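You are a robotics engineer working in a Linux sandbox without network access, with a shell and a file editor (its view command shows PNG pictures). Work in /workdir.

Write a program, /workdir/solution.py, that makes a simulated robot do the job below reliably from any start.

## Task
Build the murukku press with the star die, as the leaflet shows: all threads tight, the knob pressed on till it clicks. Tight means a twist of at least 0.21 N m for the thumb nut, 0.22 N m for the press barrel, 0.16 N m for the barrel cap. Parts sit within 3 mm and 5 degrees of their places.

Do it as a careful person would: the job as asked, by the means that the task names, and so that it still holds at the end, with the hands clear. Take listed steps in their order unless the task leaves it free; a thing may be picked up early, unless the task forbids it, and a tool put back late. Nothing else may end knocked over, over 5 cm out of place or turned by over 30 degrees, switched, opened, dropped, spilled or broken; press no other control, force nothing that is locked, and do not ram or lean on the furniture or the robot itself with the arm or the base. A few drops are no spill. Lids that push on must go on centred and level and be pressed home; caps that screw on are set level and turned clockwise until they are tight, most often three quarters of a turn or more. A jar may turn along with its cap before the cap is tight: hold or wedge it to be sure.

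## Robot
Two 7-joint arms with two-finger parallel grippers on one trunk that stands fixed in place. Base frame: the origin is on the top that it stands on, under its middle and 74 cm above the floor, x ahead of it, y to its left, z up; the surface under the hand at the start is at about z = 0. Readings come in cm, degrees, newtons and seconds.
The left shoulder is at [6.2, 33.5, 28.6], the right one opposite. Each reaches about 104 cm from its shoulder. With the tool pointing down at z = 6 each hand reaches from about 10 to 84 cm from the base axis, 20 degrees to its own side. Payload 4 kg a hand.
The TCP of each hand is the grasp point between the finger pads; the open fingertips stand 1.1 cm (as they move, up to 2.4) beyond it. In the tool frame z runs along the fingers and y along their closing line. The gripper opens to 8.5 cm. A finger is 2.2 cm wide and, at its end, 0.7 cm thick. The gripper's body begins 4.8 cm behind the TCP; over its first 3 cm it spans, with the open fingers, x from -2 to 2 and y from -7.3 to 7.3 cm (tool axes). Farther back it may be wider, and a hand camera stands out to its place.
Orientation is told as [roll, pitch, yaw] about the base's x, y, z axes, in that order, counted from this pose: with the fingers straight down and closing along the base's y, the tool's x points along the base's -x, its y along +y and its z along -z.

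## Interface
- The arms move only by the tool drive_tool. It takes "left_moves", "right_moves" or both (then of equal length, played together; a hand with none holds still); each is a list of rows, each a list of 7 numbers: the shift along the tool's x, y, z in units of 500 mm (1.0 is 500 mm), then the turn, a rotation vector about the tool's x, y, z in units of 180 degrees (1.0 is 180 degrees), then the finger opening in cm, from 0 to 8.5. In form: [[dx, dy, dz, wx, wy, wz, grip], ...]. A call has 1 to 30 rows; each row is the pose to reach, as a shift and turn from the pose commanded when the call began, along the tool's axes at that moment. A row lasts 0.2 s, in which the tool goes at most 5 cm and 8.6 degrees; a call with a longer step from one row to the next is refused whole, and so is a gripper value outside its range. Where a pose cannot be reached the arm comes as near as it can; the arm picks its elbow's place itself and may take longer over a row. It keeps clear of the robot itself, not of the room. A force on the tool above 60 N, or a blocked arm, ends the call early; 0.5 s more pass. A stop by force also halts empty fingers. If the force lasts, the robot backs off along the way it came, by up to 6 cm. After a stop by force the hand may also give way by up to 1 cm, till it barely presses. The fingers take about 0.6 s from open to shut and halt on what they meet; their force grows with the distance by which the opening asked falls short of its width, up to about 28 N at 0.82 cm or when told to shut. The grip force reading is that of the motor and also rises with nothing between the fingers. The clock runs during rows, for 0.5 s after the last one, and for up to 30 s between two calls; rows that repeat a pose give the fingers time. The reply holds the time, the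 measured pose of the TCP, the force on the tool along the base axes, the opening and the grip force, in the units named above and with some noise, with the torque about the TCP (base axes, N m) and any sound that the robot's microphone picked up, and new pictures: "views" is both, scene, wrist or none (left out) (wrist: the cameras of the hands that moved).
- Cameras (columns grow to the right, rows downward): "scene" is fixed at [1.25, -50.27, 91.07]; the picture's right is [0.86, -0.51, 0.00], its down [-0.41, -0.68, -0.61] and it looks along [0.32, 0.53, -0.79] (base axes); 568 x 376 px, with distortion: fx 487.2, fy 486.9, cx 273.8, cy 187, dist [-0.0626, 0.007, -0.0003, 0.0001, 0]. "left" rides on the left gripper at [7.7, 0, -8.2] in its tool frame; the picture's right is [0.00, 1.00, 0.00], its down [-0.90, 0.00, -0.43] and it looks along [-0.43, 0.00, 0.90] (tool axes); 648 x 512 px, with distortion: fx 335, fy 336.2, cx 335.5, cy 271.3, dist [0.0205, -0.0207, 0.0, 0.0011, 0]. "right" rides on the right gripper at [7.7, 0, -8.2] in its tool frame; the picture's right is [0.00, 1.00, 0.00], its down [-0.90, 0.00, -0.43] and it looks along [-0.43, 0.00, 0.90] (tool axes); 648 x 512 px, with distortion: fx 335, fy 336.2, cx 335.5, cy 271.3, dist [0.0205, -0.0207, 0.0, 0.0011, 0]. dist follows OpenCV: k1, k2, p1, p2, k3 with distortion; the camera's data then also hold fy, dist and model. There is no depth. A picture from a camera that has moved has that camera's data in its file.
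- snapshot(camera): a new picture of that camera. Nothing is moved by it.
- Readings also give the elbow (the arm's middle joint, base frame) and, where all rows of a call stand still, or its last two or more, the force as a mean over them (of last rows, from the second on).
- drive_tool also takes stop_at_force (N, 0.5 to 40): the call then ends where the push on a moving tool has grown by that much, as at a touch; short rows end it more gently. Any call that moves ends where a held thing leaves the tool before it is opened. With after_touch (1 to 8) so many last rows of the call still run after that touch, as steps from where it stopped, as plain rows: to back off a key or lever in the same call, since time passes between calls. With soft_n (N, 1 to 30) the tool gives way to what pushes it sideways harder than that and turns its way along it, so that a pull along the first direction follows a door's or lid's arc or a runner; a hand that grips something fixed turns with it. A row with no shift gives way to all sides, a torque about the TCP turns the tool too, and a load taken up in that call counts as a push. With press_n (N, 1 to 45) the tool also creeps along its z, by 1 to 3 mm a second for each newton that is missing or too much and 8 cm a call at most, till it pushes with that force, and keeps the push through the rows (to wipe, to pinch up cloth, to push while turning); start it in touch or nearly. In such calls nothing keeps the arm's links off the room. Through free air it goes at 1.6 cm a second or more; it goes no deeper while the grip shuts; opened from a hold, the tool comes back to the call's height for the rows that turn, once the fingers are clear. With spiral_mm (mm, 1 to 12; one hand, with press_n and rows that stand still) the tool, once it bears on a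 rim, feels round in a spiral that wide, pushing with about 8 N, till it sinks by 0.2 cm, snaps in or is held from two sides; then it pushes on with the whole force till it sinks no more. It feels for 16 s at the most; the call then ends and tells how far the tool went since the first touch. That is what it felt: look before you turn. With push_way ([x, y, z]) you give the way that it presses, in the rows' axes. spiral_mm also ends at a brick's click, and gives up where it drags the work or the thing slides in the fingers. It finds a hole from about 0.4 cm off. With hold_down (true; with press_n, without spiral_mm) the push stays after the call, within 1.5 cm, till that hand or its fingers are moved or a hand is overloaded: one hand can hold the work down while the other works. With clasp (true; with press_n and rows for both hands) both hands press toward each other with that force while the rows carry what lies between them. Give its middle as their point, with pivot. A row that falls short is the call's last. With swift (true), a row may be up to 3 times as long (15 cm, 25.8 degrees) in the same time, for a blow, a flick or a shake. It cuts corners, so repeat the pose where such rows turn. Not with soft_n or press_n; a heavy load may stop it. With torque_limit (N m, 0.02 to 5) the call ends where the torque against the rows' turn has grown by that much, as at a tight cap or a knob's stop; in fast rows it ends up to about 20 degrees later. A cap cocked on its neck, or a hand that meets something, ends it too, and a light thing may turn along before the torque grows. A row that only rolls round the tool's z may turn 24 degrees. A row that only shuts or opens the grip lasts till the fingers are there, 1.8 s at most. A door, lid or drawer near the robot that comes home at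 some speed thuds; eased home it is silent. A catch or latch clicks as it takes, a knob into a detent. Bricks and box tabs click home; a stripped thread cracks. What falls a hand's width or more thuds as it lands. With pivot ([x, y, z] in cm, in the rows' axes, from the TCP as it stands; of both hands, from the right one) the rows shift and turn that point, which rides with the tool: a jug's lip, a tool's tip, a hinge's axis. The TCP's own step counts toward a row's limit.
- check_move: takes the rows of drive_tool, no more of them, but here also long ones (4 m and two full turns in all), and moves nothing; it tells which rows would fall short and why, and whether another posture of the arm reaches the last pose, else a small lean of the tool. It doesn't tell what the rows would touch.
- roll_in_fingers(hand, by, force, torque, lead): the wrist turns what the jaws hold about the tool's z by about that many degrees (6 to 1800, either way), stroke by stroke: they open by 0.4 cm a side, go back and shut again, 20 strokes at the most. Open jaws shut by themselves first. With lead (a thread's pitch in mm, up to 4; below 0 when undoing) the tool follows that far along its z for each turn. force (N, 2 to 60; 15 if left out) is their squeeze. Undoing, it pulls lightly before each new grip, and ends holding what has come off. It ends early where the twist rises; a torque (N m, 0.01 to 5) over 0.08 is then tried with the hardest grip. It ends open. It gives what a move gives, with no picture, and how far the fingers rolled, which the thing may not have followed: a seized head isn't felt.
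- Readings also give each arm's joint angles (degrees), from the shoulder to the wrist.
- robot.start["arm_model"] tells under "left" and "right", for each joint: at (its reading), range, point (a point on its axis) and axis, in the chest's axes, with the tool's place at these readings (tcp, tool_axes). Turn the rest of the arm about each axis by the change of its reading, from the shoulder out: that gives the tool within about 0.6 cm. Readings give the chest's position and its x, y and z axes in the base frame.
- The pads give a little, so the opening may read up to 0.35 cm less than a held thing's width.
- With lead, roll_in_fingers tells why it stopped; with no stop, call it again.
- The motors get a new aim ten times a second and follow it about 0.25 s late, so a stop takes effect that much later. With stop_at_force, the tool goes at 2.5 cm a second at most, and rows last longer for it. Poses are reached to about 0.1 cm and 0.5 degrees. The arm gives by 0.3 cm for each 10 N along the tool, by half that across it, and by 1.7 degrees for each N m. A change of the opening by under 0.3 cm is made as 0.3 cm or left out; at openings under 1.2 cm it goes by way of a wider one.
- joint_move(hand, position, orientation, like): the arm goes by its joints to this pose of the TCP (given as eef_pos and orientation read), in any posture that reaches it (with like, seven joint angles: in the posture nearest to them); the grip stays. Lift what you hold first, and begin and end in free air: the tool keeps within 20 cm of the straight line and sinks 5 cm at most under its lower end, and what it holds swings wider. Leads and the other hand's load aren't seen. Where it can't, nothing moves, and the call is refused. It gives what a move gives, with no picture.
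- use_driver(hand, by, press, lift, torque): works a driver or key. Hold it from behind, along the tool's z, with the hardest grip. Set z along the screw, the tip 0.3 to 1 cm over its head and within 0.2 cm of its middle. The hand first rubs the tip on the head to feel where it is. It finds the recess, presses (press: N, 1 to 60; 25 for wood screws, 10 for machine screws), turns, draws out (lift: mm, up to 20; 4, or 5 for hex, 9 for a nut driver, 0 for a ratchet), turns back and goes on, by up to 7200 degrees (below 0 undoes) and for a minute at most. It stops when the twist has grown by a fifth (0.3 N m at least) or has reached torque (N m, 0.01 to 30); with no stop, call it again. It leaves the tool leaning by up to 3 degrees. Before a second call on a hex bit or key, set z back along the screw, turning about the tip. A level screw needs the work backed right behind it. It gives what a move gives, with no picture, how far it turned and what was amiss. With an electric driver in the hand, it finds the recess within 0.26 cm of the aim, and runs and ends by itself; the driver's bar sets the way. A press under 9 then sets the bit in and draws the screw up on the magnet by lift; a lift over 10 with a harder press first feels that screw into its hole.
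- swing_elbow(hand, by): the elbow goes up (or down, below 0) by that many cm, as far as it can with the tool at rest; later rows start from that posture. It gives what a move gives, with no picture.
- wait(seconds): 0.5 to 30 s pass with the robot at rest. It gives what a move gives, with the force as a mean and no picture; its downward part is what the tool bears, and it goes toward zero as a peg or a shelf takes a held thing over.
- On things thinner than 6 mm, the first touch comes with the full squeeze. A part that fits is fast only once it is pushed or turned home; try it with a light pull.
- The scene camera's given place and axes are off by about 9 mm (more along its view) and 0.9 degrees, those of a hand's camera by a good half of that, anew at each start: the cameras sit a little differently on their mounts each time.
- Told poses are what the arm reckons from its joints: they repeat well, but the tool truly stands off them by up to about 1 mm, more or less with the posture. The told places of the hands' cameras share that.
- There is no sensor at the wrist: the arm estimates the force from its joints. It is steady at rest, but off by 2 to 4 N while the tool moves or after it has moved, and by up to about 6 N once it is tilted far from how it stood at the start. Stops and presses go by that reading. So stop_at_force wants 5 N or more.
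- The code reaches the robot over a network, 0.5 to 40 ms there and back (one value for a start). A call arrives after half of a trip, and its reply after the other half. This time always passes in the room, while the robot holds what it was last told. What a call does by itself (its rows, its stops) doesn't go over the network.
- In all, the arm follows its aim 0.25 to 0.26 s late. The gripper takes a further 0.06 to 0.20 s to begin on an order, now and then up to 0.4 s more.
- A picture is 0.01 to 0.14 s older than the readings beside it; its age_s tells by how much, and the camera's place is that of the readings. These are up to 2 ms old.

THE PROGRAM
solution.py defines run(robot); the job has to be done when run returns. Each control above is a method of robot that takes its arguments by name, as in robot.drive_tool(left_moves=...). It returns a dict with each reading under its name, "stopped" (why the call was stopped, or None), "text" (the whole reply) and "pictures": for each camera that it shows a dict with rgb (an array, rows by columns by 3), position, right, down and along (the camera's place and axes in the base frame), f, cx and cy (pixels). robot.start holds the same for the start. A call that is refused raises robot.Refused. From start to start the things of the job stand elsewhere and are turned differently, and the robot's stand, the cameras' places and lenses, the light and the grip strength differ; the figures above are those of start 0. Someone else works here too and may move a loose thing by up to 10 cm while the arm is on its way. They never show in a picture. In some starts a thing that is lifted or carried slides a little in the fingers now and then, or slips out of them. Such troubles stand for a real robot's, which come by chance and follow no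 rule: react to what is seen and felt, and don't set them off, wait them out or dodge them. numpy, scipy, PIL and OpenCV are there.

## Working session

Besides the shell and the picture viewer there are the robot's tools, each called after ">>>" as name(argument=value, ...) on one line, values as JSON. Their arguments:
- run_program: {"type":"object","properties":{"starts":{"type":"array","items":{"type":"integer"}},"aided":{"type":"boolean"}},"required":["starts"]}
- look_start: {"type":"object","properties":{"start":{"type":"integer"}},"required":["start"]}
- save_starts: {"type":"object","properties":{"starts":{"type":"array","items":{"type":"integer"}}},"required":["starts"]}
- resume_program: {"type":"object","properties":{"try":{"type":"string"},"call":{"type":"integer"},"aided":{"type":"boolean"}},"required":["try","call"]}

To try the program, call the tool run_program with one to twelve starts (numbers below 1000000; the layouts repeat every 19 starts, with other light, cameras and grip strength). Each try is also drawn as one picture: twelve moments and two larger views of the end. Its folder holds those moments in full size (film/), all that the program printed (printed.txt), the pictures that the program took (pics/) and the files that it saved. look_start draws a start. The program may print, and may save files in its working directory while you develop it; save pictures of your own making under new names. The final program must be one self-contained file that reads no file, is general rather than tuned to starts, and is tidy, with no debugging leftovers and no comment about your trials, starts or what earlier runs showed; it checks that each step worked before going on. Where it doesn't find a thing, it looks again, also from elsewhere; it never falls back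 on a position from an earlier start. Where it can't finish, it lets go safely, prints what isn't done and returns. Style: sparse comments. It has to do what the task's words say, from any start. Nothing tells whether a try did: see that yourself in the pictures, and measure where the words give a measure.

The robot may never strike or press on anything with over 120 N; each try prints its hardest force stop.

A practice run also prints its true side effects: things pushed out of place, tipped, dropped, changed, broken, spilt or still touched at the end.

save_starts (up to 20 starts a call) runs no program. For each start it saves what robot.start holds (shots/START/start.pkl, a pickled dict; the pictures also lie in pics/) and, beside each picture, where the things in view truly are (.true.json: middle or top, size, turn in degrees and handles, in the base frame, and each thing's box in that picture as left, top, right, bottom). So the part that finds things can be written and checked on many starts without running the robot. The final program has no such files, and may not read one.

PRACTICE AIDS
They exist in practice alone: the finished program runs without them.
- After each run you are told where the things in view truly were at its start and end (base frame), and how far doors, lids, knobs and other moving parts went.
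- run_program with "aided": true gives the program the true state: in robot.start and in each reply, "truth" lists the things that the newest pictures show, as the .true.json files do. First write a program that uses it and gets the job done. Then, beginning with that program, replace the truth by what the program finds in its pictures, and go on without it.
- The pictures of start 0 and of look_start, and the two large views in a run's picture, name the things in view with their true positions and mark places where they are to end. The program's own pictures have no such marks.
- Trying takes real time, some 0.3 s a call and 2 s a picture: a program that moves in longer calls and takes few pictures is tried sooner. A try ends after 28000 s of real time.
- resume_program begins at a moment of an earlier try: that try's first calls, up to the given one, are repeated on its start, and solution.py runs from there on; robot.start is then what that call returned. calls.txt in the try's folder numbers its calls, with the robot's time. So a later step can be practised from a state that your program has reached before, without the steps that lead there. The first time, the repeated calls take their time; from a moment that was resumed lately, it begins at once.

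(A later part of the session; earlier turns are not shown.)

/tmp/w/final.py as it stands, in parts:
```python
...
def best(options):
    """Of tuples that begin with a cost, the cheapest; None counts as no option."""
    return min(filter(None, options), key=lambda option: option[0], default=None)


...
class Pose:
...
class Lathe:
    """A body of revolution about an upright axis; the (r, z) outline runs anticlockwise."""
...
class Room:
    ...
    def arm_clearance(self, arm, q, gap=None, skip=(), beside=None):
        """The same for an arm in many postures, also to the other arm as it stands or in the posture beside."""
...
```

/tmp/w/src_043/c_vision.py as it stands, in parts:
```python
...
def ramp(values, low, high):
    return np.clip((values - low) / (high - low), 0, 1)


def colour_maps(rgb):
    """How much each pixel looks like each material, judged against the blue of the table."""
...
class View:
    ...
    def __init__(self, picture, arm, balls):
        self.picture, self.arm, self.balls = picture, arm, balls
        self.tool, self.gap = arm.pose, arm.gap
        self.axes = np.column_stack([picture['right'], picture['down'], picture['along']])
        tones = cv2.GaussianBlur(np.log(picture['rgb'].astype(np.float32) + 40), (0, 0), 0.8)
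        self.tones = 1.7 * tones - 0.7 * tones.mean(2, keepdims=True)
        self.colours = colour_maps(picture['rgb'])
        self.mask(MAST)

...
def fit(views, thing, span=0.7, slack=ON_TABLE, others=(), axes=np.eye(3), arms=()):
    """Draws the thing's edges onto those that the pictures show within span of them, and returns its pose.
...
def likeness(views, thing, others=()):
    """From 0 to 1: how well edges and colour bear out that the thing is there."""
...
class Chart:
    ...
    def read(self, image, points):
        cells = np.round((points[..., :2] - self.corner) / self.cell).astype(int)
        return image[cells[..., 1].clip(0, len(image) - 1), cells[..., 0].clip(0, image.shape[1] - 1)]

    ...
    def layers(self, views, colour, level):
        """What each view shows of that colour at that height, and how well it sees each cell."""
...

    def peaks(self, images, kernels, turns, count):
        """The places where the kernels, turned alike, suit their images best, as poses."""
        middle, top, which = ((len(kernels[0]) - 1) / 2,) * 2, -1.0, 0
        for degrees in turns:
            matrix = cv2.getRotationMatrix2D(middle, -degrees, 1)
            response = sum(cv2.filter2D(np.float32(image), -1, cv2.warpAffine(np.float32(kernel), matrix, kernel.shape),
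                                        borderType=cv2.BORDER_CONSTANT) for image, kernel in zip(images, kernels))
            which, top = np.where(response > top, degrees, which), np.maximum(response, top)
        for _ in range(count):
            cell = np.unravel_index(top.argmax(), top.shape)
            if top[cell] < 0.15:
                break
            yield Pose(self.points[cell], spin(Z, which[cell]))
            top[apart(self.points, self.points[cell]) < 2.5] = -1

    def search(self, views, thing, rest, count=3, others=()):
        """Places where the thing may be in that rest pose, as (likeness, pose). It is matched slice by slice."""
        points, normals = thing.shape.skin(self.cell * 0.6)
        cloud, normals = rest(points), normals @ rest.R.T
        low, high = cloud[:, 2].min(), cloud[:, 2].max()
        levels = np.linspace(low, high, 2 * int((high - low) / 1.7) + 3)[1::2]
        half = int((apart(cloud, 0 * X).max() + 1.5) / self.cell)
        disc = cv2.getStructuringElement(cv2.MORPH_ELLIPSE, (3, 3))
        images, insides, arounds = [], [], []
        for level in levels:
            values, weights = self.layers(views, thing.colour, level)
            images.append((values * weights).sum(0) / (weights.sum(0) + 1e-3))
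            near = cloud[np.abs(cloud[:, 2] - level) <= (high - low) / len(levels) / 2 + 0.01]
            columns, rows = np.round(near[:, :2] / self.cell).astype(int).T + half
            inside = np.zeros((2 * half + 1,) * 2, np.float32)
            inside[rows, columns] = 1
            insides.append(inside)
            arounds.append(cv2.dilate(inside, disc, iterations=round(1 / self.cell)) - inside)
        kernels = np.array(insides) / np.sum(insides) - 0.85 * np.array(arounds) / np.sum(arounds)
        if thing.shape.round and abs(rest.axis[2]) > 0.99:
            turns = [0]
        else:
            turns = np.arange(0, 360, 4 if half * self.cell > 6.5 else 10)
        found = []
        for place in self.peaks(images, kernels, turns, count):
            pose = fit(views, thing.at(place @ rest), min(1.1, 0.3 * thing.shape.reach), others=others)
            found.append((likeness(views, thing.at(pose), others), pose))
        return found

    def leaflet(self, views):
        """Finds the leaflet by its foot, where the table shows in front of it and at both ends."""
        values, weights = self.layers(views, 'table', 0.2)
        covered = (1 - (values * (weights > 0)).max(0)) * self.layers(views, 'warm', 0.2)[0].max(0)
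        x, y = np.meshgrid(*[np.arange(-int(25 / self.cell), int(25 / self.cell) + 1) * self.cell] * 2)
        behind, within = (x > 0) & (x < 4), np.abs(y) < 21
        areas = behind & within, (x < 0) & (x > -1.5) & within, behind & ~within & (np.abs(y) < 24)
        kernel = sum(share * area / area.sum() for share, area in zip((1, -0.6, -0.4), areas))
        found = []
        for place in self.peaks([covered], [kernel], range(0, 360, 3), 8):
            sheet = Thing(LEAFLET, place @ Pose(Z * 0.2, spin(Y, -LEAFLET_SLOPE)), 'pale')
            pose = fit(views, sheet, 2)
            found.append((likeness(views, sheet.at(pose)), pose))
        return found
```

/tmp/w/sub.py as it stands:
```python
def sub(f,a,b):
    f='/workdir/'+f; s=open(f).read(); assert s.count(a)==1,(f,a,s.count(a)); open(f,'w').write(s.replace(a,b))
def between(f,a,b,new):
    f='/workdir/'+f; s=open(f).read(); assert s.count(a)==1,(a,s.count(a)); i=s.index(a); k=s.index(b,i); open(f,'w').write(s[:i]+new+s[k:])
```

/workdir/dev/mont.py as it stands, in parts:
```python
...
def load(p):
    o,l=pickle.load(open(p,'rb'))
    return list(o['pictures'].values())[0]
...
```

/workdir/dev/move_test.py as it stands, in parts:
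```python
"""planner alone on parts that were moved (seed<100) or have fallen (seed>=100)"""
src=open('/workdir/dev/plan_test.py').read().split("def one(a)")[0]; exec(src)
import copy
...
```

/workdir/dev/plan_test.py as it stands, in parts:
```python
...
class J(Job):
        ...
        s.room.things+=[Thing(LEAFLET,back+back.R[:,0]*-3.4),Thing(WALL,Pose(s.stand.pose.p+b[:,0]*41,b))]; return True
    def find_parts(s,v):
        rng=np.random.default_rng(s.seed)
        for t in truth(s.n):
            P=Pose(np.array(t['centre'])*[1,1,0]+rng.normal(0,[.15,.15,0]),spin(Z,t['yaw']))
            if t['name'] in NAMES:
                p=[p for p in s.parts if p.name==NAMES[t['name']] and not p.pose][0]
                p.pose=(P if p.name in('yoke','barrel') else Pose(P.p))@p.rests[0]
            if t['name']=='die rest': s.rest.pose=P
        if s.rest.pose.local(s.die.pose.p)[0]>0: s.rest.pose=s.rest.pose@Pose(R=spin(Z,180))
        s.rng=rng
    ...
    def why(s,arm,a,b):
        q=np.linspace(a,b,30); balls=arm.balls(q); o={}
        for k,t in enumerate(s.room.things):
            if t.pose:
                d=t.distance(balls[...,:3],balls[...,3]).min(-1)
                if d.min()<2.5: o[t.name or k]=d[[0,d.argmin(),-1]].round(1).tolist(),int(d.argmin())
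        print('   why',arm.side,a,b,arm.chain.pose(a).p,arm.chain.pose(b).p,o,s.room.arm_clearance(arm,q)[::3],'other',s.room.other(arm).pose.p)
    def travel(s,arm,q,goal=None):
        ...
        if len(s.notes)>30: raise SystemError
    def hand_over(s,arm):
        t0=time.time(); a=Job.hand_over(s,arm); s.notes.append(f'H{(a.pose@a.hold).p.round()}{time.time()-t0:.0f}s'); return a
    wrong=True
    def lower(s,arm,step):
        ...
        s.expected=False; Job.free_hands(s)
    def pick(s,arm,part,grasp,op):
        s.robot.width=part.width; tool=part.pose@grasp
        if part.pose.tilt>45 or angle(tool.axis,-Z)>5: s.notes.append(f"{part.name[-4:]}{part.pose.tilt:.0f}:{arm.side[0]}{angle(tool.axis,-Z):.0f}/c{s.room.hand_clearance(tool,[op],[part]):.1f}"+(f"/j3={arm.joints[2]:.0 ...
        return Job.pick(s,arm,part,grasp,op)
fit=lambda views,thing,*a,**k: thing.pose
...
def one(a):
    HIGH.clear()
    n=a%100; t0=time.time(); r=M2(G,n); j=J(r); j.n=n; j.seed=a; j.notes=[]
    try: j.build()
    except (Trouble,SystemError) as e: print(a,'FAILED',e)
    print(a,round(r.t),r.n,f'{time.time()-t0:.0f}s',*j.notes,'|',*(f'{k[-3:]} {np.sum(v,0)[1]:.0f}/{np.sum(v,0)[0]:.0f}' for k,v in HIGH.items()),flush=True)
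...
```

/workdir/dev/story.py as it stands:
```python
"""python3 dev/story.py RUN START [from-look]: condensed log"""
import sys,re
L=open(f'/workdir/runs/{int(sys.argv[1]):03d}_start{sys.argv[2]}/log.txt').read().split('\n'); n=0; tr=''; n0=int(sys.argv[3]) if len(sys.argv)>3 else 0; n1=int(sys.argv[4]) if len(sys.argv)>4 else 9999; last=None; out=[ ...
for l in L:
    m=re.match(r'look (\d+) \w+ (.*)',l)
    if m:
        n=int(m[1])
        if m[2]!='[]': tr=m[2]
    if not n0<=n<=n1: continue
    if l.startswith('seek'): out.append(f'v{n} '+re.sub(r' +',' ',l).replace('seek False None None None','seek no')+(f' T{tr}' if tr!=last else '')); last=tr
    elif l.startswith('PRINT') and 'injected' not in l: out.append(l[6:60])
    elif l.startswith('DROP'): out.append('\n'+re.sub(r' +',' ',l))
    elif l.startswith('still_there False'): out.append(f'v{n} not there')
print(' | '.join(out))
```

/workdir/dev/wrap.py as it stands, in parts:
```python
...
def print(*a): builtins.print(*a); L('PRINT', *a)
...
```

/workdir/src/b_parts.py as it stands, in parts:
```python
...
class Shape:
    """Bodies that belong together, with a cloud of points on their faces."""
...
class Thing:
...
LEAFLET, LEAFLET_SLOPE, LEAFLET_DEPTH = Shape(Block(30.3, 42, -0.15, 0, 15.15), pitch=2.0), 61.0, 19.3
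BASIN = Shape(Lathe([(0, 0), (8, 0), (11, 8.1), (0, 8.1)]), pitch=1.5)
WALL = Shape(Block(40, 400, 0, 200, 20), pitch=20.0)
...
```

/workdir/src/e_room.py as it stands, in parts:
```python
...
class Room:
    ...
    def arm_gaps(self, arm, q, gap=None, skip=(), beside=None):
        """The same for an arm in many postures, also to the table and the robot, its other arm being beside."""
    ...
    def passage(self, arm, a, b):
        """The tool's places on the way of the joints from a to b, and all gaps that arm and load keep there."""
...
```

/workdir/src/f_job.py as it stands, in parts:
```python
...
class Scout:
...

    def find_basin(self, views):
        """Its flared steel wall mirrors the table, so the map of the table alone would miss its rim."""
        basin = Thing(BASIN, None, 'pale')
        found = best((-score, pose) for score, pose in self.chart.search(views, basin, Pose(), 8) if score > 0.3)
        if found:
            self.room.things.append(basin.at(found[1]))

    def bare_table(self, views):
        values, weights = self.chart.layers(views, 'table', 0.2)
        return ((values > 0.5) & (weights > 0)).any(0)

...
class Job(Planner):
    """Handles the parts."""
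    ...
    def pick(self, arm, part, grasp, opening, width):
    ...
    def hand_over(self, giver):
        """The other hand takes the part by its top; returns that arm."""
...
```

```bash
cd /workdir; export OMP_NUM_THREADS=1 OPENBLAS_NUM_THREADS=1
cat dev/sub.py
python3 - <<'E'
exec(open('/workdir/dev/sub.py').read())
sub('src/c_vision.py',"""        self.colours = colour_maps(picture['rgb'])
""","""        contrast = np.linalg.norm(cv2.morphologyEx(self.tones, cv2.MORPH_GRADIENT, np.ones((5, 5))), axis=2)
        self.colours = dict(colour_maps(picture['rgb']), edge=ramp(contrast, 0.1, 0.3))
""")
sub('src/c_vision.py',"""    def peaks(self, images""","""    def blend(self, views, colour, level):
        values, weights = self.layers(views, colour, level)
        return (values * weights).sum(0) / (weights.sum(0) + 1e-3)

    def peaks(self, images""")
sub('src/c_vision.py',"""            values, weights = self.layers(views, thing.colour, level)
            images.append((values * weights).sum(0) / (weights.sum(0) + 1e-3))
""","""            images.append(self.blend(views, thing.colour, level))
""")
sub('src/c_vision.py',"""    def leaflet(self, views):""","""    def basin(self, views):
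        \"\"\"Finds the basin by its rim, since its steel wall mirrors the table.\"\"\"
        steps = np.arange(-int(BASIN_RADIUS / self.cell) - 2, int(BASIN_RADIUS / self.cell) + 3)
        ring = np.abs(np.hypot(*np.meshgrid(steps, steps)) - BASIN_RADIUS / self.cell) < 0.6
        for place in self.peaks([self.blend(views, 'edge', BASIN_TOP)], [ring / ring.sum()], [0], 12):
            pose = fit(views, Thing(BASIN, place), 1.1)
            yield likeness(views, Thing(BASIN, pose, 'pale')), pose

    def leaflet(self, views):""")
sub('src/b_parts.py',"BASIN = Shape(Lathe([(0, 0), (8, 0), (11, 8.1), (0, 8.1)]), pitch=1.5)","""BASIN_RADIUS, BASIN_TOP = 11.0, 8.1
BASIN = Shape(Lathe([(0, 0), (8, 0), (BASIN_RADIUS, BASIN_TOP), (0, BASIN_TOP)]), pitch=1.5)""")
between('src/f_job.py',"    def find_basin(self, views):","    def bare_table(","""    def find_basin(self, views):
        found = best((-score, pose) for score, pose in self.chart.basin(views) if score > 0.45)
        if found:
            self.room.things.append(Thing(BASIN, found[1]))

""")
sub('dev/plan_test.py',"    def find_parts(s,v):","""    def find_basin(s,v):
        at={8:(45,40),10:(50,35),1:(45,70),9:(45,70),2:(55,70),16:(40,60),17:(40,55),15:(85,-20),18:(85,-20)}.get(s.n,(55,40))
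        s.room.things.append(Thing(BASIN,Pose([*at,0])))
    def find_parts(s,v):""")
sub('dev/plan_test.py',"s.room.arm_clearance(arm,q)","s.room.arm_gaps(arm,q).min(0)")
sub('dev/plan_test.py',"""def pick(s,arm,part,grasp,op):
        s.robot.width=part.width;""","""def pick(s,arm,part,grasp,op,width):
        s.robot.width=width;""")
sub('dev/plan_test.py',"return Job.pick(s,arm,part,grasp,op)","return Job.pick(s,arm,part,grasp,op,width)")
sub('dev/plan_test.py',"""    def hand_over(s,arm):
""","""    def hand_over(s,arm):
        s.robot.width=arm.load.width
""")
E
grep -n "def find_basin" -A8 src/f_job.py
time python3 dev/plan_test.py "range(19)"
```

```text
def sub(f,a,b):
    f='/workdir/'+f; s=open(f).read(); assert s.count(a)==1,(f,a,s.count(a)); open(f,'w').write(s.replace(a,b))
def between(f,a,b,new):
    f='/workdir/'+f; s=open(f).read(); assert s.count(a)==1,(a,s.count(a)); i=s.index(a); k=s.index(b,i); open(f,'w').write(s[:i]+new+s[k:])
139:    def find_basin(self, views):
140-        found = best((-score, pose) for score, pose in self.chart.basin(views) if score > 0.45)
141-        if found:
142-            self.room.things.append(Thing(BASIN, found[1]))
143-
144-    def bare_table(self, views):
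145-        values, weights = self.chart.layers(views, 'table', 0.2)
146-        return ((values > 0.5) & (weights > 0)).any(0)
147-
cap: it meets no thread
0 743 332 35s rrel90:l0/c1.6 H[ 45. -27.   5.]1s ->[25. -1.] ->[ 52. -10.] H[ 27. -34.  12.]5s | oke 3/6 nut 4/9 die 2/4 rel 28/37 ger 8/17 cap 11/21 nob 4/6
cap: it meets no thread
1 796 360 37s yoke0:r20/c4.4 ->[31.  2.] rrel90:l0/c1.5 H[45.  3.  5.]1s ->[16. 14.] ->[43. 20.] H[36. -4. 17.]7s | oke 10/16 nut 4/9 die 2/4 rel 33/45 ger 8/16 cap 10/24 nob 4/7
cap: it meets no thread
3 704 317 33s rrel90:r0/c2.6 H[ 45. -33.   5.]1s ->[ 25. -10.] ->[ 52. -10.] H[27. -6.  8.]4s | oke 2/8 nut 5/11 die 3/5 rel 17/32 ger 8/13 cap 11/16 nob 4/7
cap: it meets no thread
2 785 341 38s rrel90:l15/c1.8 H[36. -7.  5.]2s ->[52. 20.] ->[25. 11.] H[45. -4. 17.]7s | oke 3/10 nut 5/13 die 2/4 rel 45/53 ger 9/18 cap 10/20 nob 3/6
cap: it meets no thread
4 753 327 37s rrel90:r0/c4.0 H[ 45. -33.   5.]1s ->[ 52. -10.] ->[25. -1.] H[ 36. -26.  17.]8s | oke 2/11 nut 5/13 die 3/6 rel 23/36 ger 9/18 cap 11/17 nob 3/7
cap: it meets no thread
5 761 337 36s rrel90:r0/c4.0 H[45.  7.  5.]1s ->[25. -1.] ->[ 40. -28.] H[ 27. -34.  12.]6s | oke 2/7 nut 4/10 die 2/5 rel 38/45 ger 8/17 cap 10/23 nob 3/8
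cap: it meets no thread
6 735 323 38s rrel90:l0/c3.5 H[45. 13.  5.]1s ->[25. -1.] ->[ 52. -13.] H[27. -4.  8.]7s | oke 3/9 nut 4/9 die 2/4 rel 18/36 ger 8/14 cap 11/20 nob 3/7
cap: it meets no thread
7 745 333 39s rrel90:l0/c1.3 H[ 45. -27.   5.]1s ->[25. -1.] ->[40.  8.] H[ 27. -34.  12.]5s | oke 3/6 nut 5/10 die 7/7 rel 35/41 ger 8/17 cap 11/18 nob 4/6
cap: it meets no thread
8 812 367 42s rrel90:l0/c1.3 H[ 27. -27.   5.]1s ->[28. 11.] ->[ 43. -10.] H[ 36. -34.  17.]10s knob0:l20/c7.6 ->[ 40. -34.] | oke 2/6 nut 4/13 die 2/4 rel 25/36 ger 8/15 cap 11/20 nob 3/8
cap: it meets no thread
9 827 375 47s yoke0:l40/c3.2 ->[19. 65.]  nut0:l20/c1.5 ->[31. 53.] rrel90:l0/c2.9 H[36.  3.  5.]2s ->[37.  2.] ->[40. 20.] H[18. 26. 12.]6s | oke 4/9 nut 5/18 die 2/4 rel 38/48 ger 8/17 cap 10/20 nob 4/5
cap: it meets no thread
10 752 330 41s rrel90:l0/c4.0 H[ 45. -27.   5.]2s ->[ 46. -16.] ->[ 46. -28.] H[ 27. -34.  12.]7s | oke 2/5 nut 5/13 die 2/4 rel 32/38 ger 9/15 cap 10/19 nob 4/6
cap: it meets no thread
11 762 337 55s rrel90:r0/c4.2 NOWAY NOWAY H[45.  7.  5.]14s ->[ 25. -10.] ->[ 52. -13.] H[27. -6.  8.]5s | oke 2/5 nut 5/10 die 3/6 rel 28/39 ger 9/15 cap 9/18 nob 4/7
cap: it meets no thread
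12 746 331 50s rrel90:l0/c3.8 H[ 45. -27.   5.]1s ->[ 52. -10.] ->[ 25. -16.] H[ 36. -26.  17.]11s | oke 3/7 nut 6/13 die 2/3 rel 34/39 ger 7/14 cap 10/18 nob 4/7
cap: it meets no thread
13 757 332 39s rrel90:r0/c2.6 H[ 45. -33.   5.]1s ->[25. -1.] ->[ 52. -10.] H[ 27. -34.  12.]7s | oke 2/4 nut 4/12 die 2/6 rel 27/40 ger 8/15 cap 11/21 nob 4/7
cap: it meets no thread
14 733 326 53s rrel90:l0/c4.0 H[45. 13.  5.]1s ->[ 52. -10.] ->[ 25. -10.] H[ 36. -34.  17.]15s | oke 2/7 nut 5/10 die 2/5 rel 23/34 ger 8/14 cap 9/17 nob 3/6
cap: it meets no thread
15 753 349 64s rrel90:r0/c2.5 H[54. -3.  5.]2s cap0:l20/c4.4 ->[ 34. -16.] ->[34. 11.] ->[ 34. -16.] H[54. 24. 17.]18s | oke 2/5 nut 5/11 die 2/5 rel 22/30 ger 8/14 cap 12/25 nob 3/6
cap: it meets no thread
16 742 324 50s rrel90:r36/c1.2 H[25. 28.  6.]2s ->[37. 11.] ->[37. -1.] H[27. 34. 17.]11s | oke 2/5 nut 5/8 die 2/6 rel 34/44 ger 8/16 cap 10/18 nob 3/6
cap: it meets no thread
17 751 342 61s  nut0:r20/c4.1 ->[37. 14.] rrel90:r0/c3.5 H[27. 27.  5.]2s ->[37.  5.] ->[ 28. -13.] H[36. 24. 17.]11s | oke 2/4 nut 5/12 die 2/5 rel 24/34 ger 8/16 cap 10/19 nob 3/7
cap: it meets no thread
18 743 331 47s rrel90:l36/c2.2 H[54.  3.  6.]2s ->[34. 11.] ->[ 34. -16.] H[45. 16. 17.]12s | oke 2/6 nut 4/11 die 2/5 rel 33/41 ger 8/16 cap 9/16 nob 3/5
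real	7m7.046s
user	13m53.854s
sys	0m1.658s
```

```bash
cd /workdir; export OMP_NUM_THREADS=1 OPENBLAS_NUM_THREADS=1
cat > /tmp/w/why.py <<'E'
src=open('/workdir/dev/plan_test.py').read().split("if __name__")[0]; exec(src)
def travel(s,arm,q,goal=None):
    try: Job.travel(s,arm,q,goal)
    except NoWay:
        s.notes.append('NOWAY'); print('load',arm.load and arm.load.name); s.why(arm,arm.joints,q)
        for e in (arm.joints,q):
            p,g=s.room.passage(arm,e,e); print('   end',p[0],{i:round(x,2) for i,x in enumerate(g[:,0]) if x<2.5},len(g))
        raise
J.travel=travel
one(11)
E
time python3 /tmp/w/why.py
```

```text
load barrel
   why right [ -9.2  30.4  -0.  117.    0.   32.6 -45.8] [-31.1  37.1   0.  137.5  86.6 -44.4  -7.7] [ 43.7 -39.    7.5] [ 44.4 -30.8   9. ] {'knob': ([4.4, 1.6, 2.9], 27), 17: ([7.4, -1.5, 11.2], 13)} [ 4.3  3.2  0.2 -1.  -1.5 -1.5  0.4  2.2  3.8  1.6] other [21.5 59.9 48. ]
   end [ 43.7 -39.    7.5] {} 42
   end [ 44.4 -30.8   9. ] {34: np.float64(-0.3)} 42
load barrel
   why right [ -9.2  30.4  -0.  117.    0.   32.6 -45.8] [-27.2  44.2   0.  108.5 -45.8  61.4 152.2] [ 43.7 -39.    7.5] [ 45. -31.   9.] {'knob': ([4.4, 0.9, 2.8], 21)} [4.3 3.4 2.6 1.9 1.4 1.7 1.7 0.9 1.1 2.5] other [21.5 59.9 48. ]
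   end [ 43.7 -39.    7.5] {} 42
   end [ 45. -31.   9.] {34: np.float64(-0.3)} 42
cap: it meets no thread
11 762 337 47s rrel90:r0/c4.2 NOWAY NOWAY H[45.  7.  5.]15s ->[ 25. -10.] ->[ 52. -13.] H[27. -6.  8.]4s | oke 2/5 nut 5/10 die 3/6 rel 28/39 ger 9/15 cap 9/18 nob 4/7
real	0m47.520s
user	0m47.343s
sys	0m0.116s
```

```bash
cd /workdir; export OMP_NUM_THREADS=1 OPENBLAS_NUM_THREADS=1
time timeout 560 python3 dev/move_test.py '[(n,k,s) for n in range(19) for k in range(8) for s in (1,)]' full 2>&1 | cut -c1-260 | tail -40
```

```text
barrel: there is no room for both hands
[(0, 0, 19), (1, 0, 19), (2, 0, 19), (3, 0, 19), (4, 0, 19), (5, 0, 19), (6, 0, 19), (7, 0, 19)]
real	4m16.631s
user	8m5.471s
sys	0m0.508s
```

```bash
cd /workdir; export OMP_NUM_THREADS=1 OPENBLAS_NUM_THREADS=1
time timeout 1500 python3 dev/move_test.py '[(n,k,s) for n in range(19) for k in range(8) for s in (101,)]' full 2>&1 | cut -c1-260 | tail -60
```

```text
thumb nut: there is no room for both hands
[(0, 0, 19), (1, 0, 19), (2, 0, 19), (3, 0, 19), (4, 0, 19), (5, 0, 19), (6, 0, 19), (7, 0, 19)]
real	5m33.871s
user	11m1.022s
sys	0m0.413s
```

```bash
cd /workdir; export OMP_NUM_THREADS=1 OPENBLAS_NUM_THREADS=1; cat dev/stress.py; python3 dev/story.py 43 126 | cut -c1-220 | tail -70
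```

```text
# practice only: drops parts on purpose; nuts are not screwed down (saves time)
_rng = [None]; _drops = {}
_tr = Job.travel
def travel(self, arm, q, goal=None):
    who = sys._getframe(1).f_code.co_name; part = arm.load
    if _rng[0] is None: _rng[0] = np.random.default_rng(int(self.robot.start['pictures']['scene']['rgb'].astype(np.int64).sum()))
    rng = _rng[0]
    if not part or sys._getframe(2).f_code.co_name == 'free_hands' or _drops.get(part, 0) >= 2 or sum(_drops.values()) >= 12 or rng.random() > (0.6 if who == 'lower' else 0.15):
        return _tr(self, arm, q, goal)
    _tr(self, arm, q, goal)
    if who == 'lower':
        r = rng.choice([rng.uniform(0, 1), rng.uniform(1, 3), rng.uniform(3, 6)], p=[.35, .4, .25])
        shift = spin(Z, rng.uniform(0, 360)) @ X * r + Z * rng.uniform(0, .7); P = arm.aim @ arm.hold
        P = Pose(P.p + shift, turn(rng.normal(0, [3, 3, 0])) @ P.R)
        arm.drive(P @ arm.hold.inverse(), step=1)
    _drops[part] = _drops.get(part, 0) + 1
    L('DROP', part.name, who, (arm.pose @ arm.hold).p)
    arm.drive(grip=arm.gap + 0.7); arm.drive(grip=0); part.near = arm.pose.p
    raise Trouble('slipped (injected)')
Job.travel = travel
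_ti = Job.tighten
def tighten(self, arm, step, base):
    if step.part.name != 'thumb nut': return _ti(self, arm, step, base)
    self.straddle(arm, step, base) if False else None
    step.fastened = True; return True
Job.tighten = tighten
def print(*a): L('PRINT', *a); 'Stopped' in str(a) or 'built' in str(a) or 'limit' in str(a) or 'Trace' in str(a) or None; ('Stopped' in str(a) or 'built' in str(a) or 'limit' in str(a) or 'Trace' in str(a)) and builtins.print(*a)
LIMIT = 7000
_ls = leaflet_steps
def leaflet_steps(stand):
    steps = _ls(stand)
    for s in steps[1:3]: s.home = 8.04
    return steps

DROP yoke lower [ 37.85 -10.05 11.64] | v17 seek True [32.7 -9.81 2.15] 156 0.82 T[([32.7, -9.8, 2.2], 155)] | 
DROP thumb nut lower [33.51 -2.26 11.84] | v27 seek True [30.52 -3.29 0.8 ] 0 0.92 T[([30.6, -3.4, 0.8], 180), ([47.0, -4.9, 0.8], 0)] | v28 not there | 
DROP thumb nut hand_over [45.04 9.16 16.98] | v33 seek True [45.57 25.95 0.8 ] 180 0.89 | thumb nut: stopped (left hand): the held thing left th | v43 seek True [ 45.99 -10.87 0.8 ] 0 0.93 T[([39.0, -3.0, 8.9], 0), ([46.
DROP thumb nut lower [ 39.06 -16.81 11.38] | v56 seek True [ 38.97 -16.96 9.01] 1 0.92 T[([39.0, -3.0, 8.9], 0), ([39.0, -17.0, 8.9], 0)] | thumb nut: it does not come off | v60 seek True [ 38.95 -16.97 8.99] 1 0.94 | 
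DROP star die lower [ 43.41 -10.13 11.18] | v68 seek True [47.56 -9.46 0.26] 0 0.96 T[([52.0, 3.0, 2.9], 0)] | v73 not there | barrel: stopped (right hand): the held thing left the  | v78 seek True [ 43.57 -26.07 2.46] 9
DROP barrel lower [ 37.38 -13.92 11.46] | v84 seek True [ 26.03 -11.74 2.28] 93 0.92 T[([26.1, -11.8, 2.4], 90)] | barrel: stopped (left hand): the arm was blocked; the  | v88 not there | 
DROP barrel lower [40.57 -8.65 11.27] | v94 seek True [ 57.83 -11.86 2.46] 90 0.87 T[([57.9, -11.9, 2.4], 90)] | 
DROP plunger lower [40.25 -8.7 17.81] | v105 seek True [ 51.9 -10.09 6.1 ] 0 0.89 T[([52.0, -10.2, 6.1], 0)] | 
DROP cap lower [39.59 -8.77 22.76] | v114 seek no T[([39.8, -9.4, 17.7], 74)] | v120 seek True [39.52 -9.87 17.84] 9 0.48 | v121 not there | v124 seek no | v130 seek True [ 39.36 -10.17 19.01] 22 0.46 | v131 not there | 
DROP cap lower [ 39.03 -10.12 22.5 ] | v199 seek True [ 38.93 -10.02 15.81] 1 0.73 T[([39.0, -10.1, 15.8], 0)] | cap: it does not go on | v206 seek True [38.92 -9.91 16.46] 0 0.71 T[([39.0, -10.0, 16.4], 0)] | cap: it do
```

```bash
cd /workdir; export OMP_NUM_THREADS=1 OPENBLAS_NUM_THREADS=1; python3 dev/story.py 43 126 | tail -2 | fold -w 220; cat dev/span.py; python3 dev/span.py 43 126 186 210 | cut -c1-200 | head -120
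```

```text
DROP cap lower [39.59 -8.77 22.76] | v114 seek no T[([39.8, -9.4, 17.7], 74)] | v120 seek True [39.52 -9.87 17.84] 9 0.48 | v121 not there | v124 seek no | v130 seek True [ 39.36 -10.17 19.01] 22 0.46 | v131 not there | 
v134 seek no | v140 seek True [39.68 -9.92 16.36] 16 0.51 | v141 not there | v144 seek no | v150 seek True [39.7 -9.82 16.31] 18 0.48 | v151 not there | v154 seek no | v160 seek True [39.67 -9.36 16.19] 7 0.46 | v161 not
 there | v164 seek no | v170 seek no | cap: it is not to be seen | v173 seek no | v179 seek True [39.54 -9.56 16.23] 8 0.49 | v180 not there | v183 seek no | v189 seek True [39.48 -9.83 17.82] 8 0.49 | v190 not there | v
193 seek True [39.73 -9.37 17.68] 74 0.84 | 
DROP cap lower [ 39.03 -10.12 22.5 ] | v199 seek True [ 38.93 -10.02 15.81] 1 0.73 T[([39.0, -10.1, 15.8], 0)] | cap: it does not go on | v206 seek True [38.92 -9.91 16.46] 0 0.71 T[([39.0, -10.0, 16.4], 0)] | cap: it do
es not go on | cap: it does not go on | dev time limit
"""python3 dev/span.py RUN START FROMLOOK TOLOOK"""
import sys,re
on=False
for l in open(f'/workdir/runs/{int(sys.argv[1]):03d}_start{sys.argv[2]}/log.txt'):
    if l.startswith(f'look {sys.argv[3]} '): on=True
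    if on: print(re.sub(r' +',' ',re.sub(r' r\d+ ',' ',l.rstrip())).replace('[ ','[').replace('the force on the tool changed by as much as was asked; the commanded pose is now the measured one','F')[:int(sys.argv[5]) if len(sys.argv)>5 else 150])
    if l.startswith(f'look {sys.argv[4]} '): break
look 186 sweep [([39.8, -9.4, 17.7], 74)]
 t3330.1 r joint [38.35 -42.31 46.56] [0. -0.1 104.9] F [-1.5 1.7 -1.9] g 8.52 [-14 4 3 73 0 103 -58] {'stops so far': 1}
 t3333.7 r joint [21.48 -59.81 47.98] [-0.1 0. 120.1] F [-0.5 -0.8 -0.1] g 8.52 [-38 0 23 74 0 105 1] {'stops so far': 1}
 t3336.4 l joint [35.21 45.81 46.49] [0. -0.2 165.2] F [1.5 0.1 2.2] g 8.48 [-27 2 -3 76 0 103 38] {'stops so far': 1}
 t3339.1 l joint [37.99 25.92 45.03] [-0.1 0. 89.9] F [1.4 -0.7 2.5] g 8.48 [5 3 -8 78 0 100 78] {'stops so far': 1}
look 187 sweep [([39.8, -9.4, 17.7], 74)]
 t3345.6 l joint [37.99 24.02 44.99] [0. -0.3 179.8] F [2.2 -1.3 3.3] g 8.48 [10 3 -6 77 0 100 -16] {'stops so far': 1}
look 188 sweep [([39.8, -9.4, 17.7], 74)]
 t3352.7 l joint [38. 15.95 45. ] [0.1 0.1 -90.3] F [1. -0.7 1.3] g 8.48 [28 7 0 72 0 100 -118] {'stops so far': 1}
look 189 sweep [([39.8, -9.4, 17.7], 74)]
seek True [39.48 -9.83 17.82] 8 0.49
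plan 7 left [0.06 0.13 -0.99] [7.72 5.72]
 t3386.0 l joint [39. -11.05 26.79] [-2.7 7.7 -134.5] F [2.2 1.6 2.7] g 8.48 [57 38 0 59 7 87 -103] {'stops so far': 1}
look 190 fetch [([39.8, -9.4, 17.7], 74)]
still_there False None None None
 t3388.9 l joint [39.48 -9.86 33.06] [0.1 0.1 -135.2] F [1.7 -0.8 1.8] g 8.48 [52 33 0 57 0 90 -97] {'stops so far': 1}
look 191 peer [([39.8, -9.4, 17.7], 74)]
 t3397.7 l joint [39.46 -9.85 33.01] [-0.1 0. 89.9] F [3.2 0. 2.2] g 8.48 [50 33 -3 57 2 90 37] {'stops so far': 1}
look 192 peer [([39.8, -9.4, 17.7], 74)]
 t3404.1 l joint [39.52 -9.78 33. ] [-0.1 0.1 -0.1] F [1.8 0.4 1.6] g 8.48 [51 33 -1 57 0 90 128] {'stops so far': 1}
look 193 peer [([39.8, -9.4, 17.7], 74)]
seek True [39.73 -9.37 17.68] 74 0.84
plan 22 left [0.22 0.19 -0.96] [7.72 5.72]
 t3448.7 l joint [37.59 -11.31 26.57] [6. 15.5 -117.3] F [1.9 -0.4 1.1] g 8.48 [64 37 2 64 15 83 -127] {'stops so far': 1}
look 194 fetch [([39.8, -9.4, 17.7], 74)]
still_there True [39.73 -9.37 17.68] 74 0.82
 t3452.0 l drive [38.02 -10.94 24.73] [6. 15.5 -117.3] F [0.6 -1.1 3.3] g 7.8 [64 37 2 67 15 80 -127] {'stops so far': 1}
 t3455.1 l drive {'stop_at_force': 10} [39.35 -9.88 18.93] [6. 15.5 -117.3] F [2.3 -2.3 3.4] g 7.8 [62 39 2 74 16 71 -128] {'stops so far': 1}
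look 195 pick [([39.8, -9.4, 17.7], 74)]
still_there True [39.75 -9.4 17.68] 74 0.78
 t3458.6 l drive [39.32 -9.88 18.92] [6. 15.5 -117.3] F [1.7 -2.5 3.6] g 5.64 [62 39 2 74 16 71 -128] {'stops so far': 1}
 t3460.1 l drive [39.28 -9.85 25.34] [6. 15.5 -117.3] F [3.7 -1.4 -0.8] g 5.64 [62 36 1 67 16 80 -126] {'stops so far': 1}
 t3463.8 l joint [49.03 -10.98 24.18] [22.9 32.8 -126.1] F [2.3 -0.5 -0.3] g 5.64 [65 39 3 76 42 64 -129] {'stops so far': 1}
 t3465.9 l joint [52.45 -17.97 23.41] [29.5 47.3 -146.6] F [2.4 0. 0.5] g 5.64 [68 42 2 84 68 48 -132] {'stops so far': 1}
 t3468.0 l joint [47.31 -26.37 18.45] [17.6 54.3 174.2] F [3.1 0.2 -0.6] g 5.64 [69 45 0 92 97 34 -137] {'stops so far': 1}
 t3470.1 l joint [35.21 -29.11 8.73] [0.3 45.1 130.2] F [3.6 -0.2 -2. ] g 5.64 [67 48 -7 100 121 22 -135] {'stops so far': 1}
 t3472.6 r joint [36.98 -51.63 30.64] [-16.8 -13.1 175.6] F [-0.1 1.1 -0.8] g 8.52 [-29 22 12 83 -10 96 36] {'stops so far': 1}
 t3475.2 r joint [40.11 -34.93 14.43] [-45.2 0.1 -140.3] F [-0.7 -0.8 0.7] g 8.52 [-22 45 -1 91 -20 86 70] {'stops so far': 1}
look 196 hand_over [([36.0, -30.0, 8.0], 45)]
hold cap [0.02 -0. -0.02] [-0. -0.4 -0.2] 0.83
 t3477.7 r drive [39.7 -34.41 13.67] [-45.2 -0.3 -140.1] F [0.5 -0.7 -0.2] g 6.92 [-22 45 -1 92 -20 85 70] {'stops so far': 1}
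 t3481.2 r drive {'stop_at_force': 10} [36.42 -30.56 8.82] [-45.3 -0.3 -140. ] F [-0.8 2.1 -0.9] g 6.92 [-19 47 -2 102 -22 73 72] {'stops so far': 1}
 t3482.8 r drive [36.48 -30.62 8.79] [-45.2 -0.3 -140. ] F [-1.2 1.9 -0.3] g 5.68 [-19 47 -1 102 -22 73 72] {'stops so far': 1}
 t3483.9 l drive [35.24 -29.12 8.78] [0.3 45.1 130.2] F [3.3 1. 0.5] g 6.92 [67 48 -7 100 121 22 -135] {'stops so far': 1}
 t3485.7 l drive [31.62 -24.76 14.44] [0.3 45.2 130.2] F [2.5 -3.3 1.9] g 6.92 [71 37 -5 110 115 21 -132] {'stops so far': 1}
 t3486.8 l drive [31.62 -24.77 14.44] [0.3 45.2 130.2] F [2.4 -3.4 1.7] g 8.52 [71 37 -5 110 115 21 -132] {'stops so far': 1}
 t3490.2 l joint [53.17 -12.7 23.22] [-11.2 53.8 145.5] F [3.1 -1.3 1.9] g 8.52 [53 32 -6 105 101 32 -116] {'stops so far': 1}
 t3491.7 l joint [65.78 8.37 30.49] [-23.7 55.7 160.5] F [2.7 -0.2 1.7] g 8.52 [38 28 -3 101 86 42 -99] {'stops so far': 1}
 t3494.0 l joint [67.15 31.03 35.47] [-30.7 51.8 179.7] F [3.9 -1.4 2.4] g 8.52 [21 23 -3 96 72 52 -82] {'stops so far': 1}
 t3495.6 l joint [59.42 49.47 38.31] [-32. 43.1 -159.1] F [4.2 -2.2 4.5] g 8.52 [6 19 -2 92 57 63 -66] {'stops so far': 1}
 t3498.7 l joint [35.74 64.2 41.42] [-23.1 17.3 -126.5] F [-0.1 -2.1 1.4] g 8.52 [-26 10 1 83 28 84 -32] {'stops so far': 1}
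 t3501.1 l joint [21.53 59.82 48.02] [0.2 0. -119.8] F [1.4 -0.8 1.2] g 8.52 [-55 1 5 74 0 105 0] {'stops so far': 1}
 t3504.3 r joint [37.26 -23.86 7.53] [-0.1 0. -89.8] F [-1.5 -1. -0.2] g 5.68 [14 26 -2 127 2 27 72] {'stops so far': 1}
 t3506.8 r joint [37.28 -23.94 24.55] [0.1 0. -89.9] F [-0.9 1.5 -2.4] g 5.68 [14 7 -2 112 0 62 74] {'stops so far': 1}
 t3508.4 r joint [38.92 -9.91 24.4 ] [0.1 0. -89.9] F [-0.3 1.1 -0.4] g 5.68 [34 16 -2 99 1 64 55] {'stops so far': 1}
 t3509.2 r drive [39.03 -10.21 24.68] [0. 1.9 -89.9] F [-1.7 0.6 -1.8] g 5.68 [32 16 -2 100 -1 64 57] {'stops so far': 1}
DROP cap lower [39.03 -10.12 22.5 ]
 t3510.1 r drive [39.04 -10.19 24.69] [0. 1.8 -89.9] F [-1.2 0.6 -0.1] g 6.39 [32 16 -2 100 -1 64 57] {'stops so far': 1}
 t3511.2 r drive [39.04 -10.19 24.68] [0. 1.8 -89.9] F [-1.1 0.6 -0.1] g 0.0 [32 16 -2 100 -1 64 57] {'stops so far': 1}
PRINT cap: slipped (injected)
 t3514.5 r drive [39.03 -10.19 24.68] [0. 1.8 -89.9] F [-1.1 0.6 0. ] g 6.72 [32 16 -2 100 -1 64 57] {'stops so far': 1}
 t3516.2 r drive [39.1 -10.52 32.66] [0.1 1.9 -89.9] F [-2.8 -1. -1.6] g 6.72 [31 12 -2 90 -1 78 57] {'stops so far': 1}
 t3517.2 r drive [39.1 -10.51 32.67] [-0.4 1.6 -90. ] F [-2.8 -0.9 -2. ] g 8.52 [31 12 -2 89 -1 78 57] {'stops so far': 1}
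===== cap
 t3520.2 r joint [39.04 -10.16 35. ] [0. 0. -45.] F [-1.8 0.1 -2. ] g 8.52 [33 12 -2 84 0 83 100] {'stops so far': 1}
look 197 peer [([39.0, -10.1, 15.8], 0)]
 t3526.7 r joint [39.04 -10.18 35. ] [0.1 -0.2 -134.7] F [-1.3 -0.1 -1. ] g 8.52 [35 12 1 84 0 83 11] {'stops so far': 1}
look 198 peer [([39.0, -10.1, 15.8], 0)]
 t3535.3 r joint [39.06 -10.18 34.98] [-0.1 -0.1 90.2] F [-0.7 0. 0. ] g 8.52 [37 12 3 85 -1 83 -124] {'stops so far': 1}
look 199 peer [([39.0, -10.1, 15.8], 0)]
seek True [38.93 -10.02 15.81] 1 0.73
 t3574.6 r joint [38.94 -9.97 24.49] [0.1 -0.1 -120.3] F [-1.3 0.8 -0.4] g 8.52 [34 16 -2 99 1 65 24] {'stops so far': 1}
look 200 reach_seat [([39.0, -10.1, 15.8], 0)]
 t3576.4 r drive [38.94 -9.98 24.49] [0.1 -0.1 -119.9] F [-1.4 1.1 -0.2] g 8.52 [33 16 -2 99 1 65 24] {'stops so far': 1}
 t3580.1 r drive {'stop_at_force': 14} [38.87 -10.01 16.41] [0.1 -0.2 -119.9] F [-1.7 -0.2 -0.9] g 8.52 [35 22 0 107 0 50 25] {'stops so far': 1}
 t3580.8 r drive [38.89 -10. 16.46] [0.1 -0.1 -119.9] F [-1.8 -0.3 -0.8] g 8.52 [35 22 0 107 0 50 25] {'stops so far': 1}
 t3581.6 r drive {'stop_at_force': 14} [38.89 -10. 16.46] [0.1 -0.1 -119.9] F [-1.7 -0.3 -0.7] g 8.52 [35 22 0 107 0 50 25] {'stops so far': 1}
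 t3642.6 r roll_ {'by': -720, 'force': 30, 'torque': 0.75, 'lead': -2.0} [38.99 -10. 16.97] [-0.1 -0.5 59.8] F [-2.4 0.9 0.1] g 7.04 [-10 44 -74 106 4
 t3643.3 r drive [38.99 -10. 16.97] [-0.1 -0.5 59.8] F [-2.3 0.9 0. ] g 7.04 [-10 44 -74 106 46 68 160] {'stops so far': 1}
 t3644.2 r drive {'stop_at_force': 14} [38.94 -9.99 16.45] [0. 0. 59.8] F [-1.8 0.2 0.5] g 7.04 [-10 45 -74 106 47 68 160] {'stops so far': 1}
 t3713.6 r roll_ {'by': -720, 'force': 30, 'torque': 0.75, 'lead': -2.0} [38.95 -10.03 16.79] [-0.3 -0.4 60. ] F [-3.8 2.3 0.4] g 7.04 [-10 43 -73 106
 t3714.3 r drive [38.95 -10.03 16.79] [-0.3 -0.3 60. ] F [-3.9 2.3 0.3] g 7.04 [-10 43 -73 106 46 67 160] {'stops so far': 1}
 t3715.1 r drive {'stop_at_force': 14} [38.86 -9.98 16.45] [-0.1 0.2 60. ] F [-2. 1.6 -0.7] g 7.04 [-9 44 -73 106 46 67 160] {'stops so far': 1}
 t3787.5 r roll_ {'by': -720, 'force': 30, 'torque': 0.75, 'lead': -2.0} [38.94 -10.04 16.84] [0. -0.3 60. ] F [-0.8 1.9 0.3] g 7.04 [-11 47 -78 106 4
 t3788.2 r drive [38.94 -10.04 16.84] [0. -0.3 60. ] F [-0.6 1.9 0.3] g 7.04 [-11 47 -78 106 49 70 157] {'stops so far': 1}
 t3788.9 r drive {'stop_at_force': 14} [38.87 -9.94 16.46] [0. -0.3 60. ] F [-1.1 2.1 0.4] g 7.04 [-11 47 -77 106 50 70 157] {'stops so far': 1}
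 t3859.4 r roll_ {'by': -720, 'force': 30, 'torque': 0.75, 'lead': -2.0} [38.91 -10.09 16.76] [0.1 -0.3 59.9] F [0.1 0.8 0.2] g 7.04 [-10 44 -74 106 4
 t3860.1 r drive [38.91 -10.09 16.76] [0.1 -0.3 59.9] F [0.3 0.9 0.1] g 7.04 [-10 44 -74 106 47 68 160] {'stops so far': 1}
 t3860.8 r drive {'stop_at_force': 14} [38.94 -9.94 16.43] [0.1 -0.3 59.9] F [0. 0.9 0. ] g 7.04 [-10 45 -74 106 47 67 159] {'stops so far': 1}
 t3933.7 r roll_ {'by': -720, 'force': 30, 'torque': 0.75, 'lead': -2.0} [38.94 -10.08 16.82] [0. 0.1 59.6] F [-2.6 1. -0.1] g 7.04 [-11 47 -78 106 49
 t3935.3 r drive [38.93 -10.08 16.82] [0. 0.1 59.6] F [-2.7 1.1 -0.4] g 5.56 [-11 47 -78 106 49 71 157] {'stops so far': 1}
 t3938.8 r drive {'stop_at_force': 20} [39.01 -10.05 24.35] [-0.1 0.1 59.6] F [1.1 0.5 -3.2] g 5.56 [-13 42 -84 98 42 80 162] {'stops so far': 1}
 t3941.1 r joint [38.97 -10.04 29.41] [-0.1 0.1 59.6] F [-1.6 1.1 -1. ] g 5.56 [-14 37 -84 91 37 85 168] {'stops so far': 1}
 t3944.7 r joint [36.71 -10.24 25.35] [-9.3 3. -12.9] F [-2.4 0.2 -3.3] g 5.56 [10 25 -42 92 18 79 111] {'stops so far': 1}
 t3948.2 r joint [38.88 -9.87 29.37] [-0.1 0. -90.5] F [0.3 0.2 -2.3] g 5.56 [32 14 -3 93 1 73 54] {'stops so far': 1}
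 t3949.4 r joint [38.92 -9.88 24.3 ] [-0.1 0. -90.5] F [-1.7 0. -1. ] g 5.56 [32 17 -4 99 1 64 54] {'stops so far': 1}
look 201 lower [([38.9, -9.9, 23.9], 0)]
hold cap [0.05 -0.01 -0.61] [0.2 -0.1 0. ] 0.73
 t3951.9 r drive [38.84 -10.08 21.91] [0.2 0.3 -90.5] F [-1.7 0.7 -2.8] g 5.56 [34 18 -1 103 0 60 54] {'stops so far': 1}
 t3957.7 r drive {'stop_at_force': 7} [38.88 -10.04 16.8 ] [0.2 0.2 -90.5] F [-0.9 2.5 -2.5] g 5.56 [34 22 -2 107 1 50 54] stopped in row 26 (right ha
 t3974.8 r drive {'press_n': 10, 'spiral_mm': 3} [38.97 -10.01 16.8 ] [-0.3 0.2 -89.9] F [0.8 -2.9 5. ] g 5.56 [32 22 -3 107 1 51 54] {'the right tool
 t3978.1 r drive {'stop_at_force': 20} [38.81 -9.84 23.4 ] [-1. 0.3 -90.4] F [-1.2 0.4 -2.3] g 5.56 [31 18 -4 100 0 63 54] {'stops so far': 1}
look 202 lower [([38.8, -9.9, 23.0], 1)]
hold cap [0. 0. -0.01] [-0. -0.1 0. ] 0.77
 t3980.3 r drive [38.78 -9.94 21.56] [-0.3 0.2 -90.4] F [-0.6 -1.3 -2.2] g 5.56 [32 18 -4 102 1 59 54] {'stops so far': 1}
 t3985.7 r drive {'stop_at_force': 7} [38.81 -9.93 17.07] [-0.1 0.1 -90.3] F [-1.5 -2.1 -2.2] g 5.56 [32 22 -4 107 2 51 53] stopped in row 24 (right h
 t4002.8 r drive {'press_n': 10, 'spiral_mm': 3} [38.77 -9.89 16.79] [0.1 0.1 -89.6] F [0.8 -6.1 8.1] g 5.56 [31 22 -6 107 3 51 53] {'the right tool w
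 t4006.1 r drive {'stop_at_force': 20} [38.59 -9.7 23.3 ] [-0.7 0.2 -90.5] F [-2.3 0.5 -2.5] g 5.56 [30 17 -6 100 1 63 53] {'stops so far': 1}
look 203 lower [([38.6, -9.8, 22.9], 0)]
hold cap [0. -0. 0.01] [-0.2 0.1 0. ] 0.77
 t4008.2 r drive [38.8 -9.83 21.5 ] [-0.8 0.2 -90.5] F [-2.1 0.5 -1. ] g 5.56 [30 19 -6 102 2 60 53] {'stops so far': 1}
 t4013.4 r drive {'stop_at_force': 7} [38.79 -9.86 17.17] [-0.8 0.2 -90.5] F [-0.6 -0.8 -2.7] g 5.56 [30 22 -6 106 2 52 52] stopped in row 23 (right h
 t4026.1 r drive {'press_n': 10, 'spiral_mm': 3} [39.28 -9.98 16.79] [-1.6 -0.5 -90.4] F [-2.5 -0.7 -0.6] g 5.56 [29 24 -7 105 3 53 52] stopped in row
 t4029.4 r drive {'stop_at_force': 20} [39.35 -9.99 23.83] [-1.6 -0.3 -90.4] F [-2.6 2.2 -3.1] g 5.56 [28 18 -8 98 2 66 53] {'stops so far': 1}
PRINT cap: it does not go on
 t4032.6 r drive [39.35 -10. 23.78] [-1.6 -0.3 -90.4] F [-2.2 2.1 -1.5] g 6.72 [28 18 -8 98 2 65 53] {'stops so far': 1}
 t4034.3 r drive [39.5 -9.97 31.74] [-1.6 -0.3 -90.4] F [0.2 1.5 0.3] g 6.72 [28 15 -8 87 1 79 54] {'stops so far': 1}
 t4035.2 r drive [39.51 -9.97 31.73] [-1.6 -0.3 -90.4] F [-0.1 1.4 0.5] g 8.52 [28 15 -8 87 1 79 54] {'stops so far': 1}
===== cap
 t4038.2 r joint [39.38 -10. 37.03] [-0.1 -0.1 -134.9] F [-0.7 0.9 -1.4] g 8.52 [33 13 -2 80 0 87 10] {'stops so far': 1}
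```

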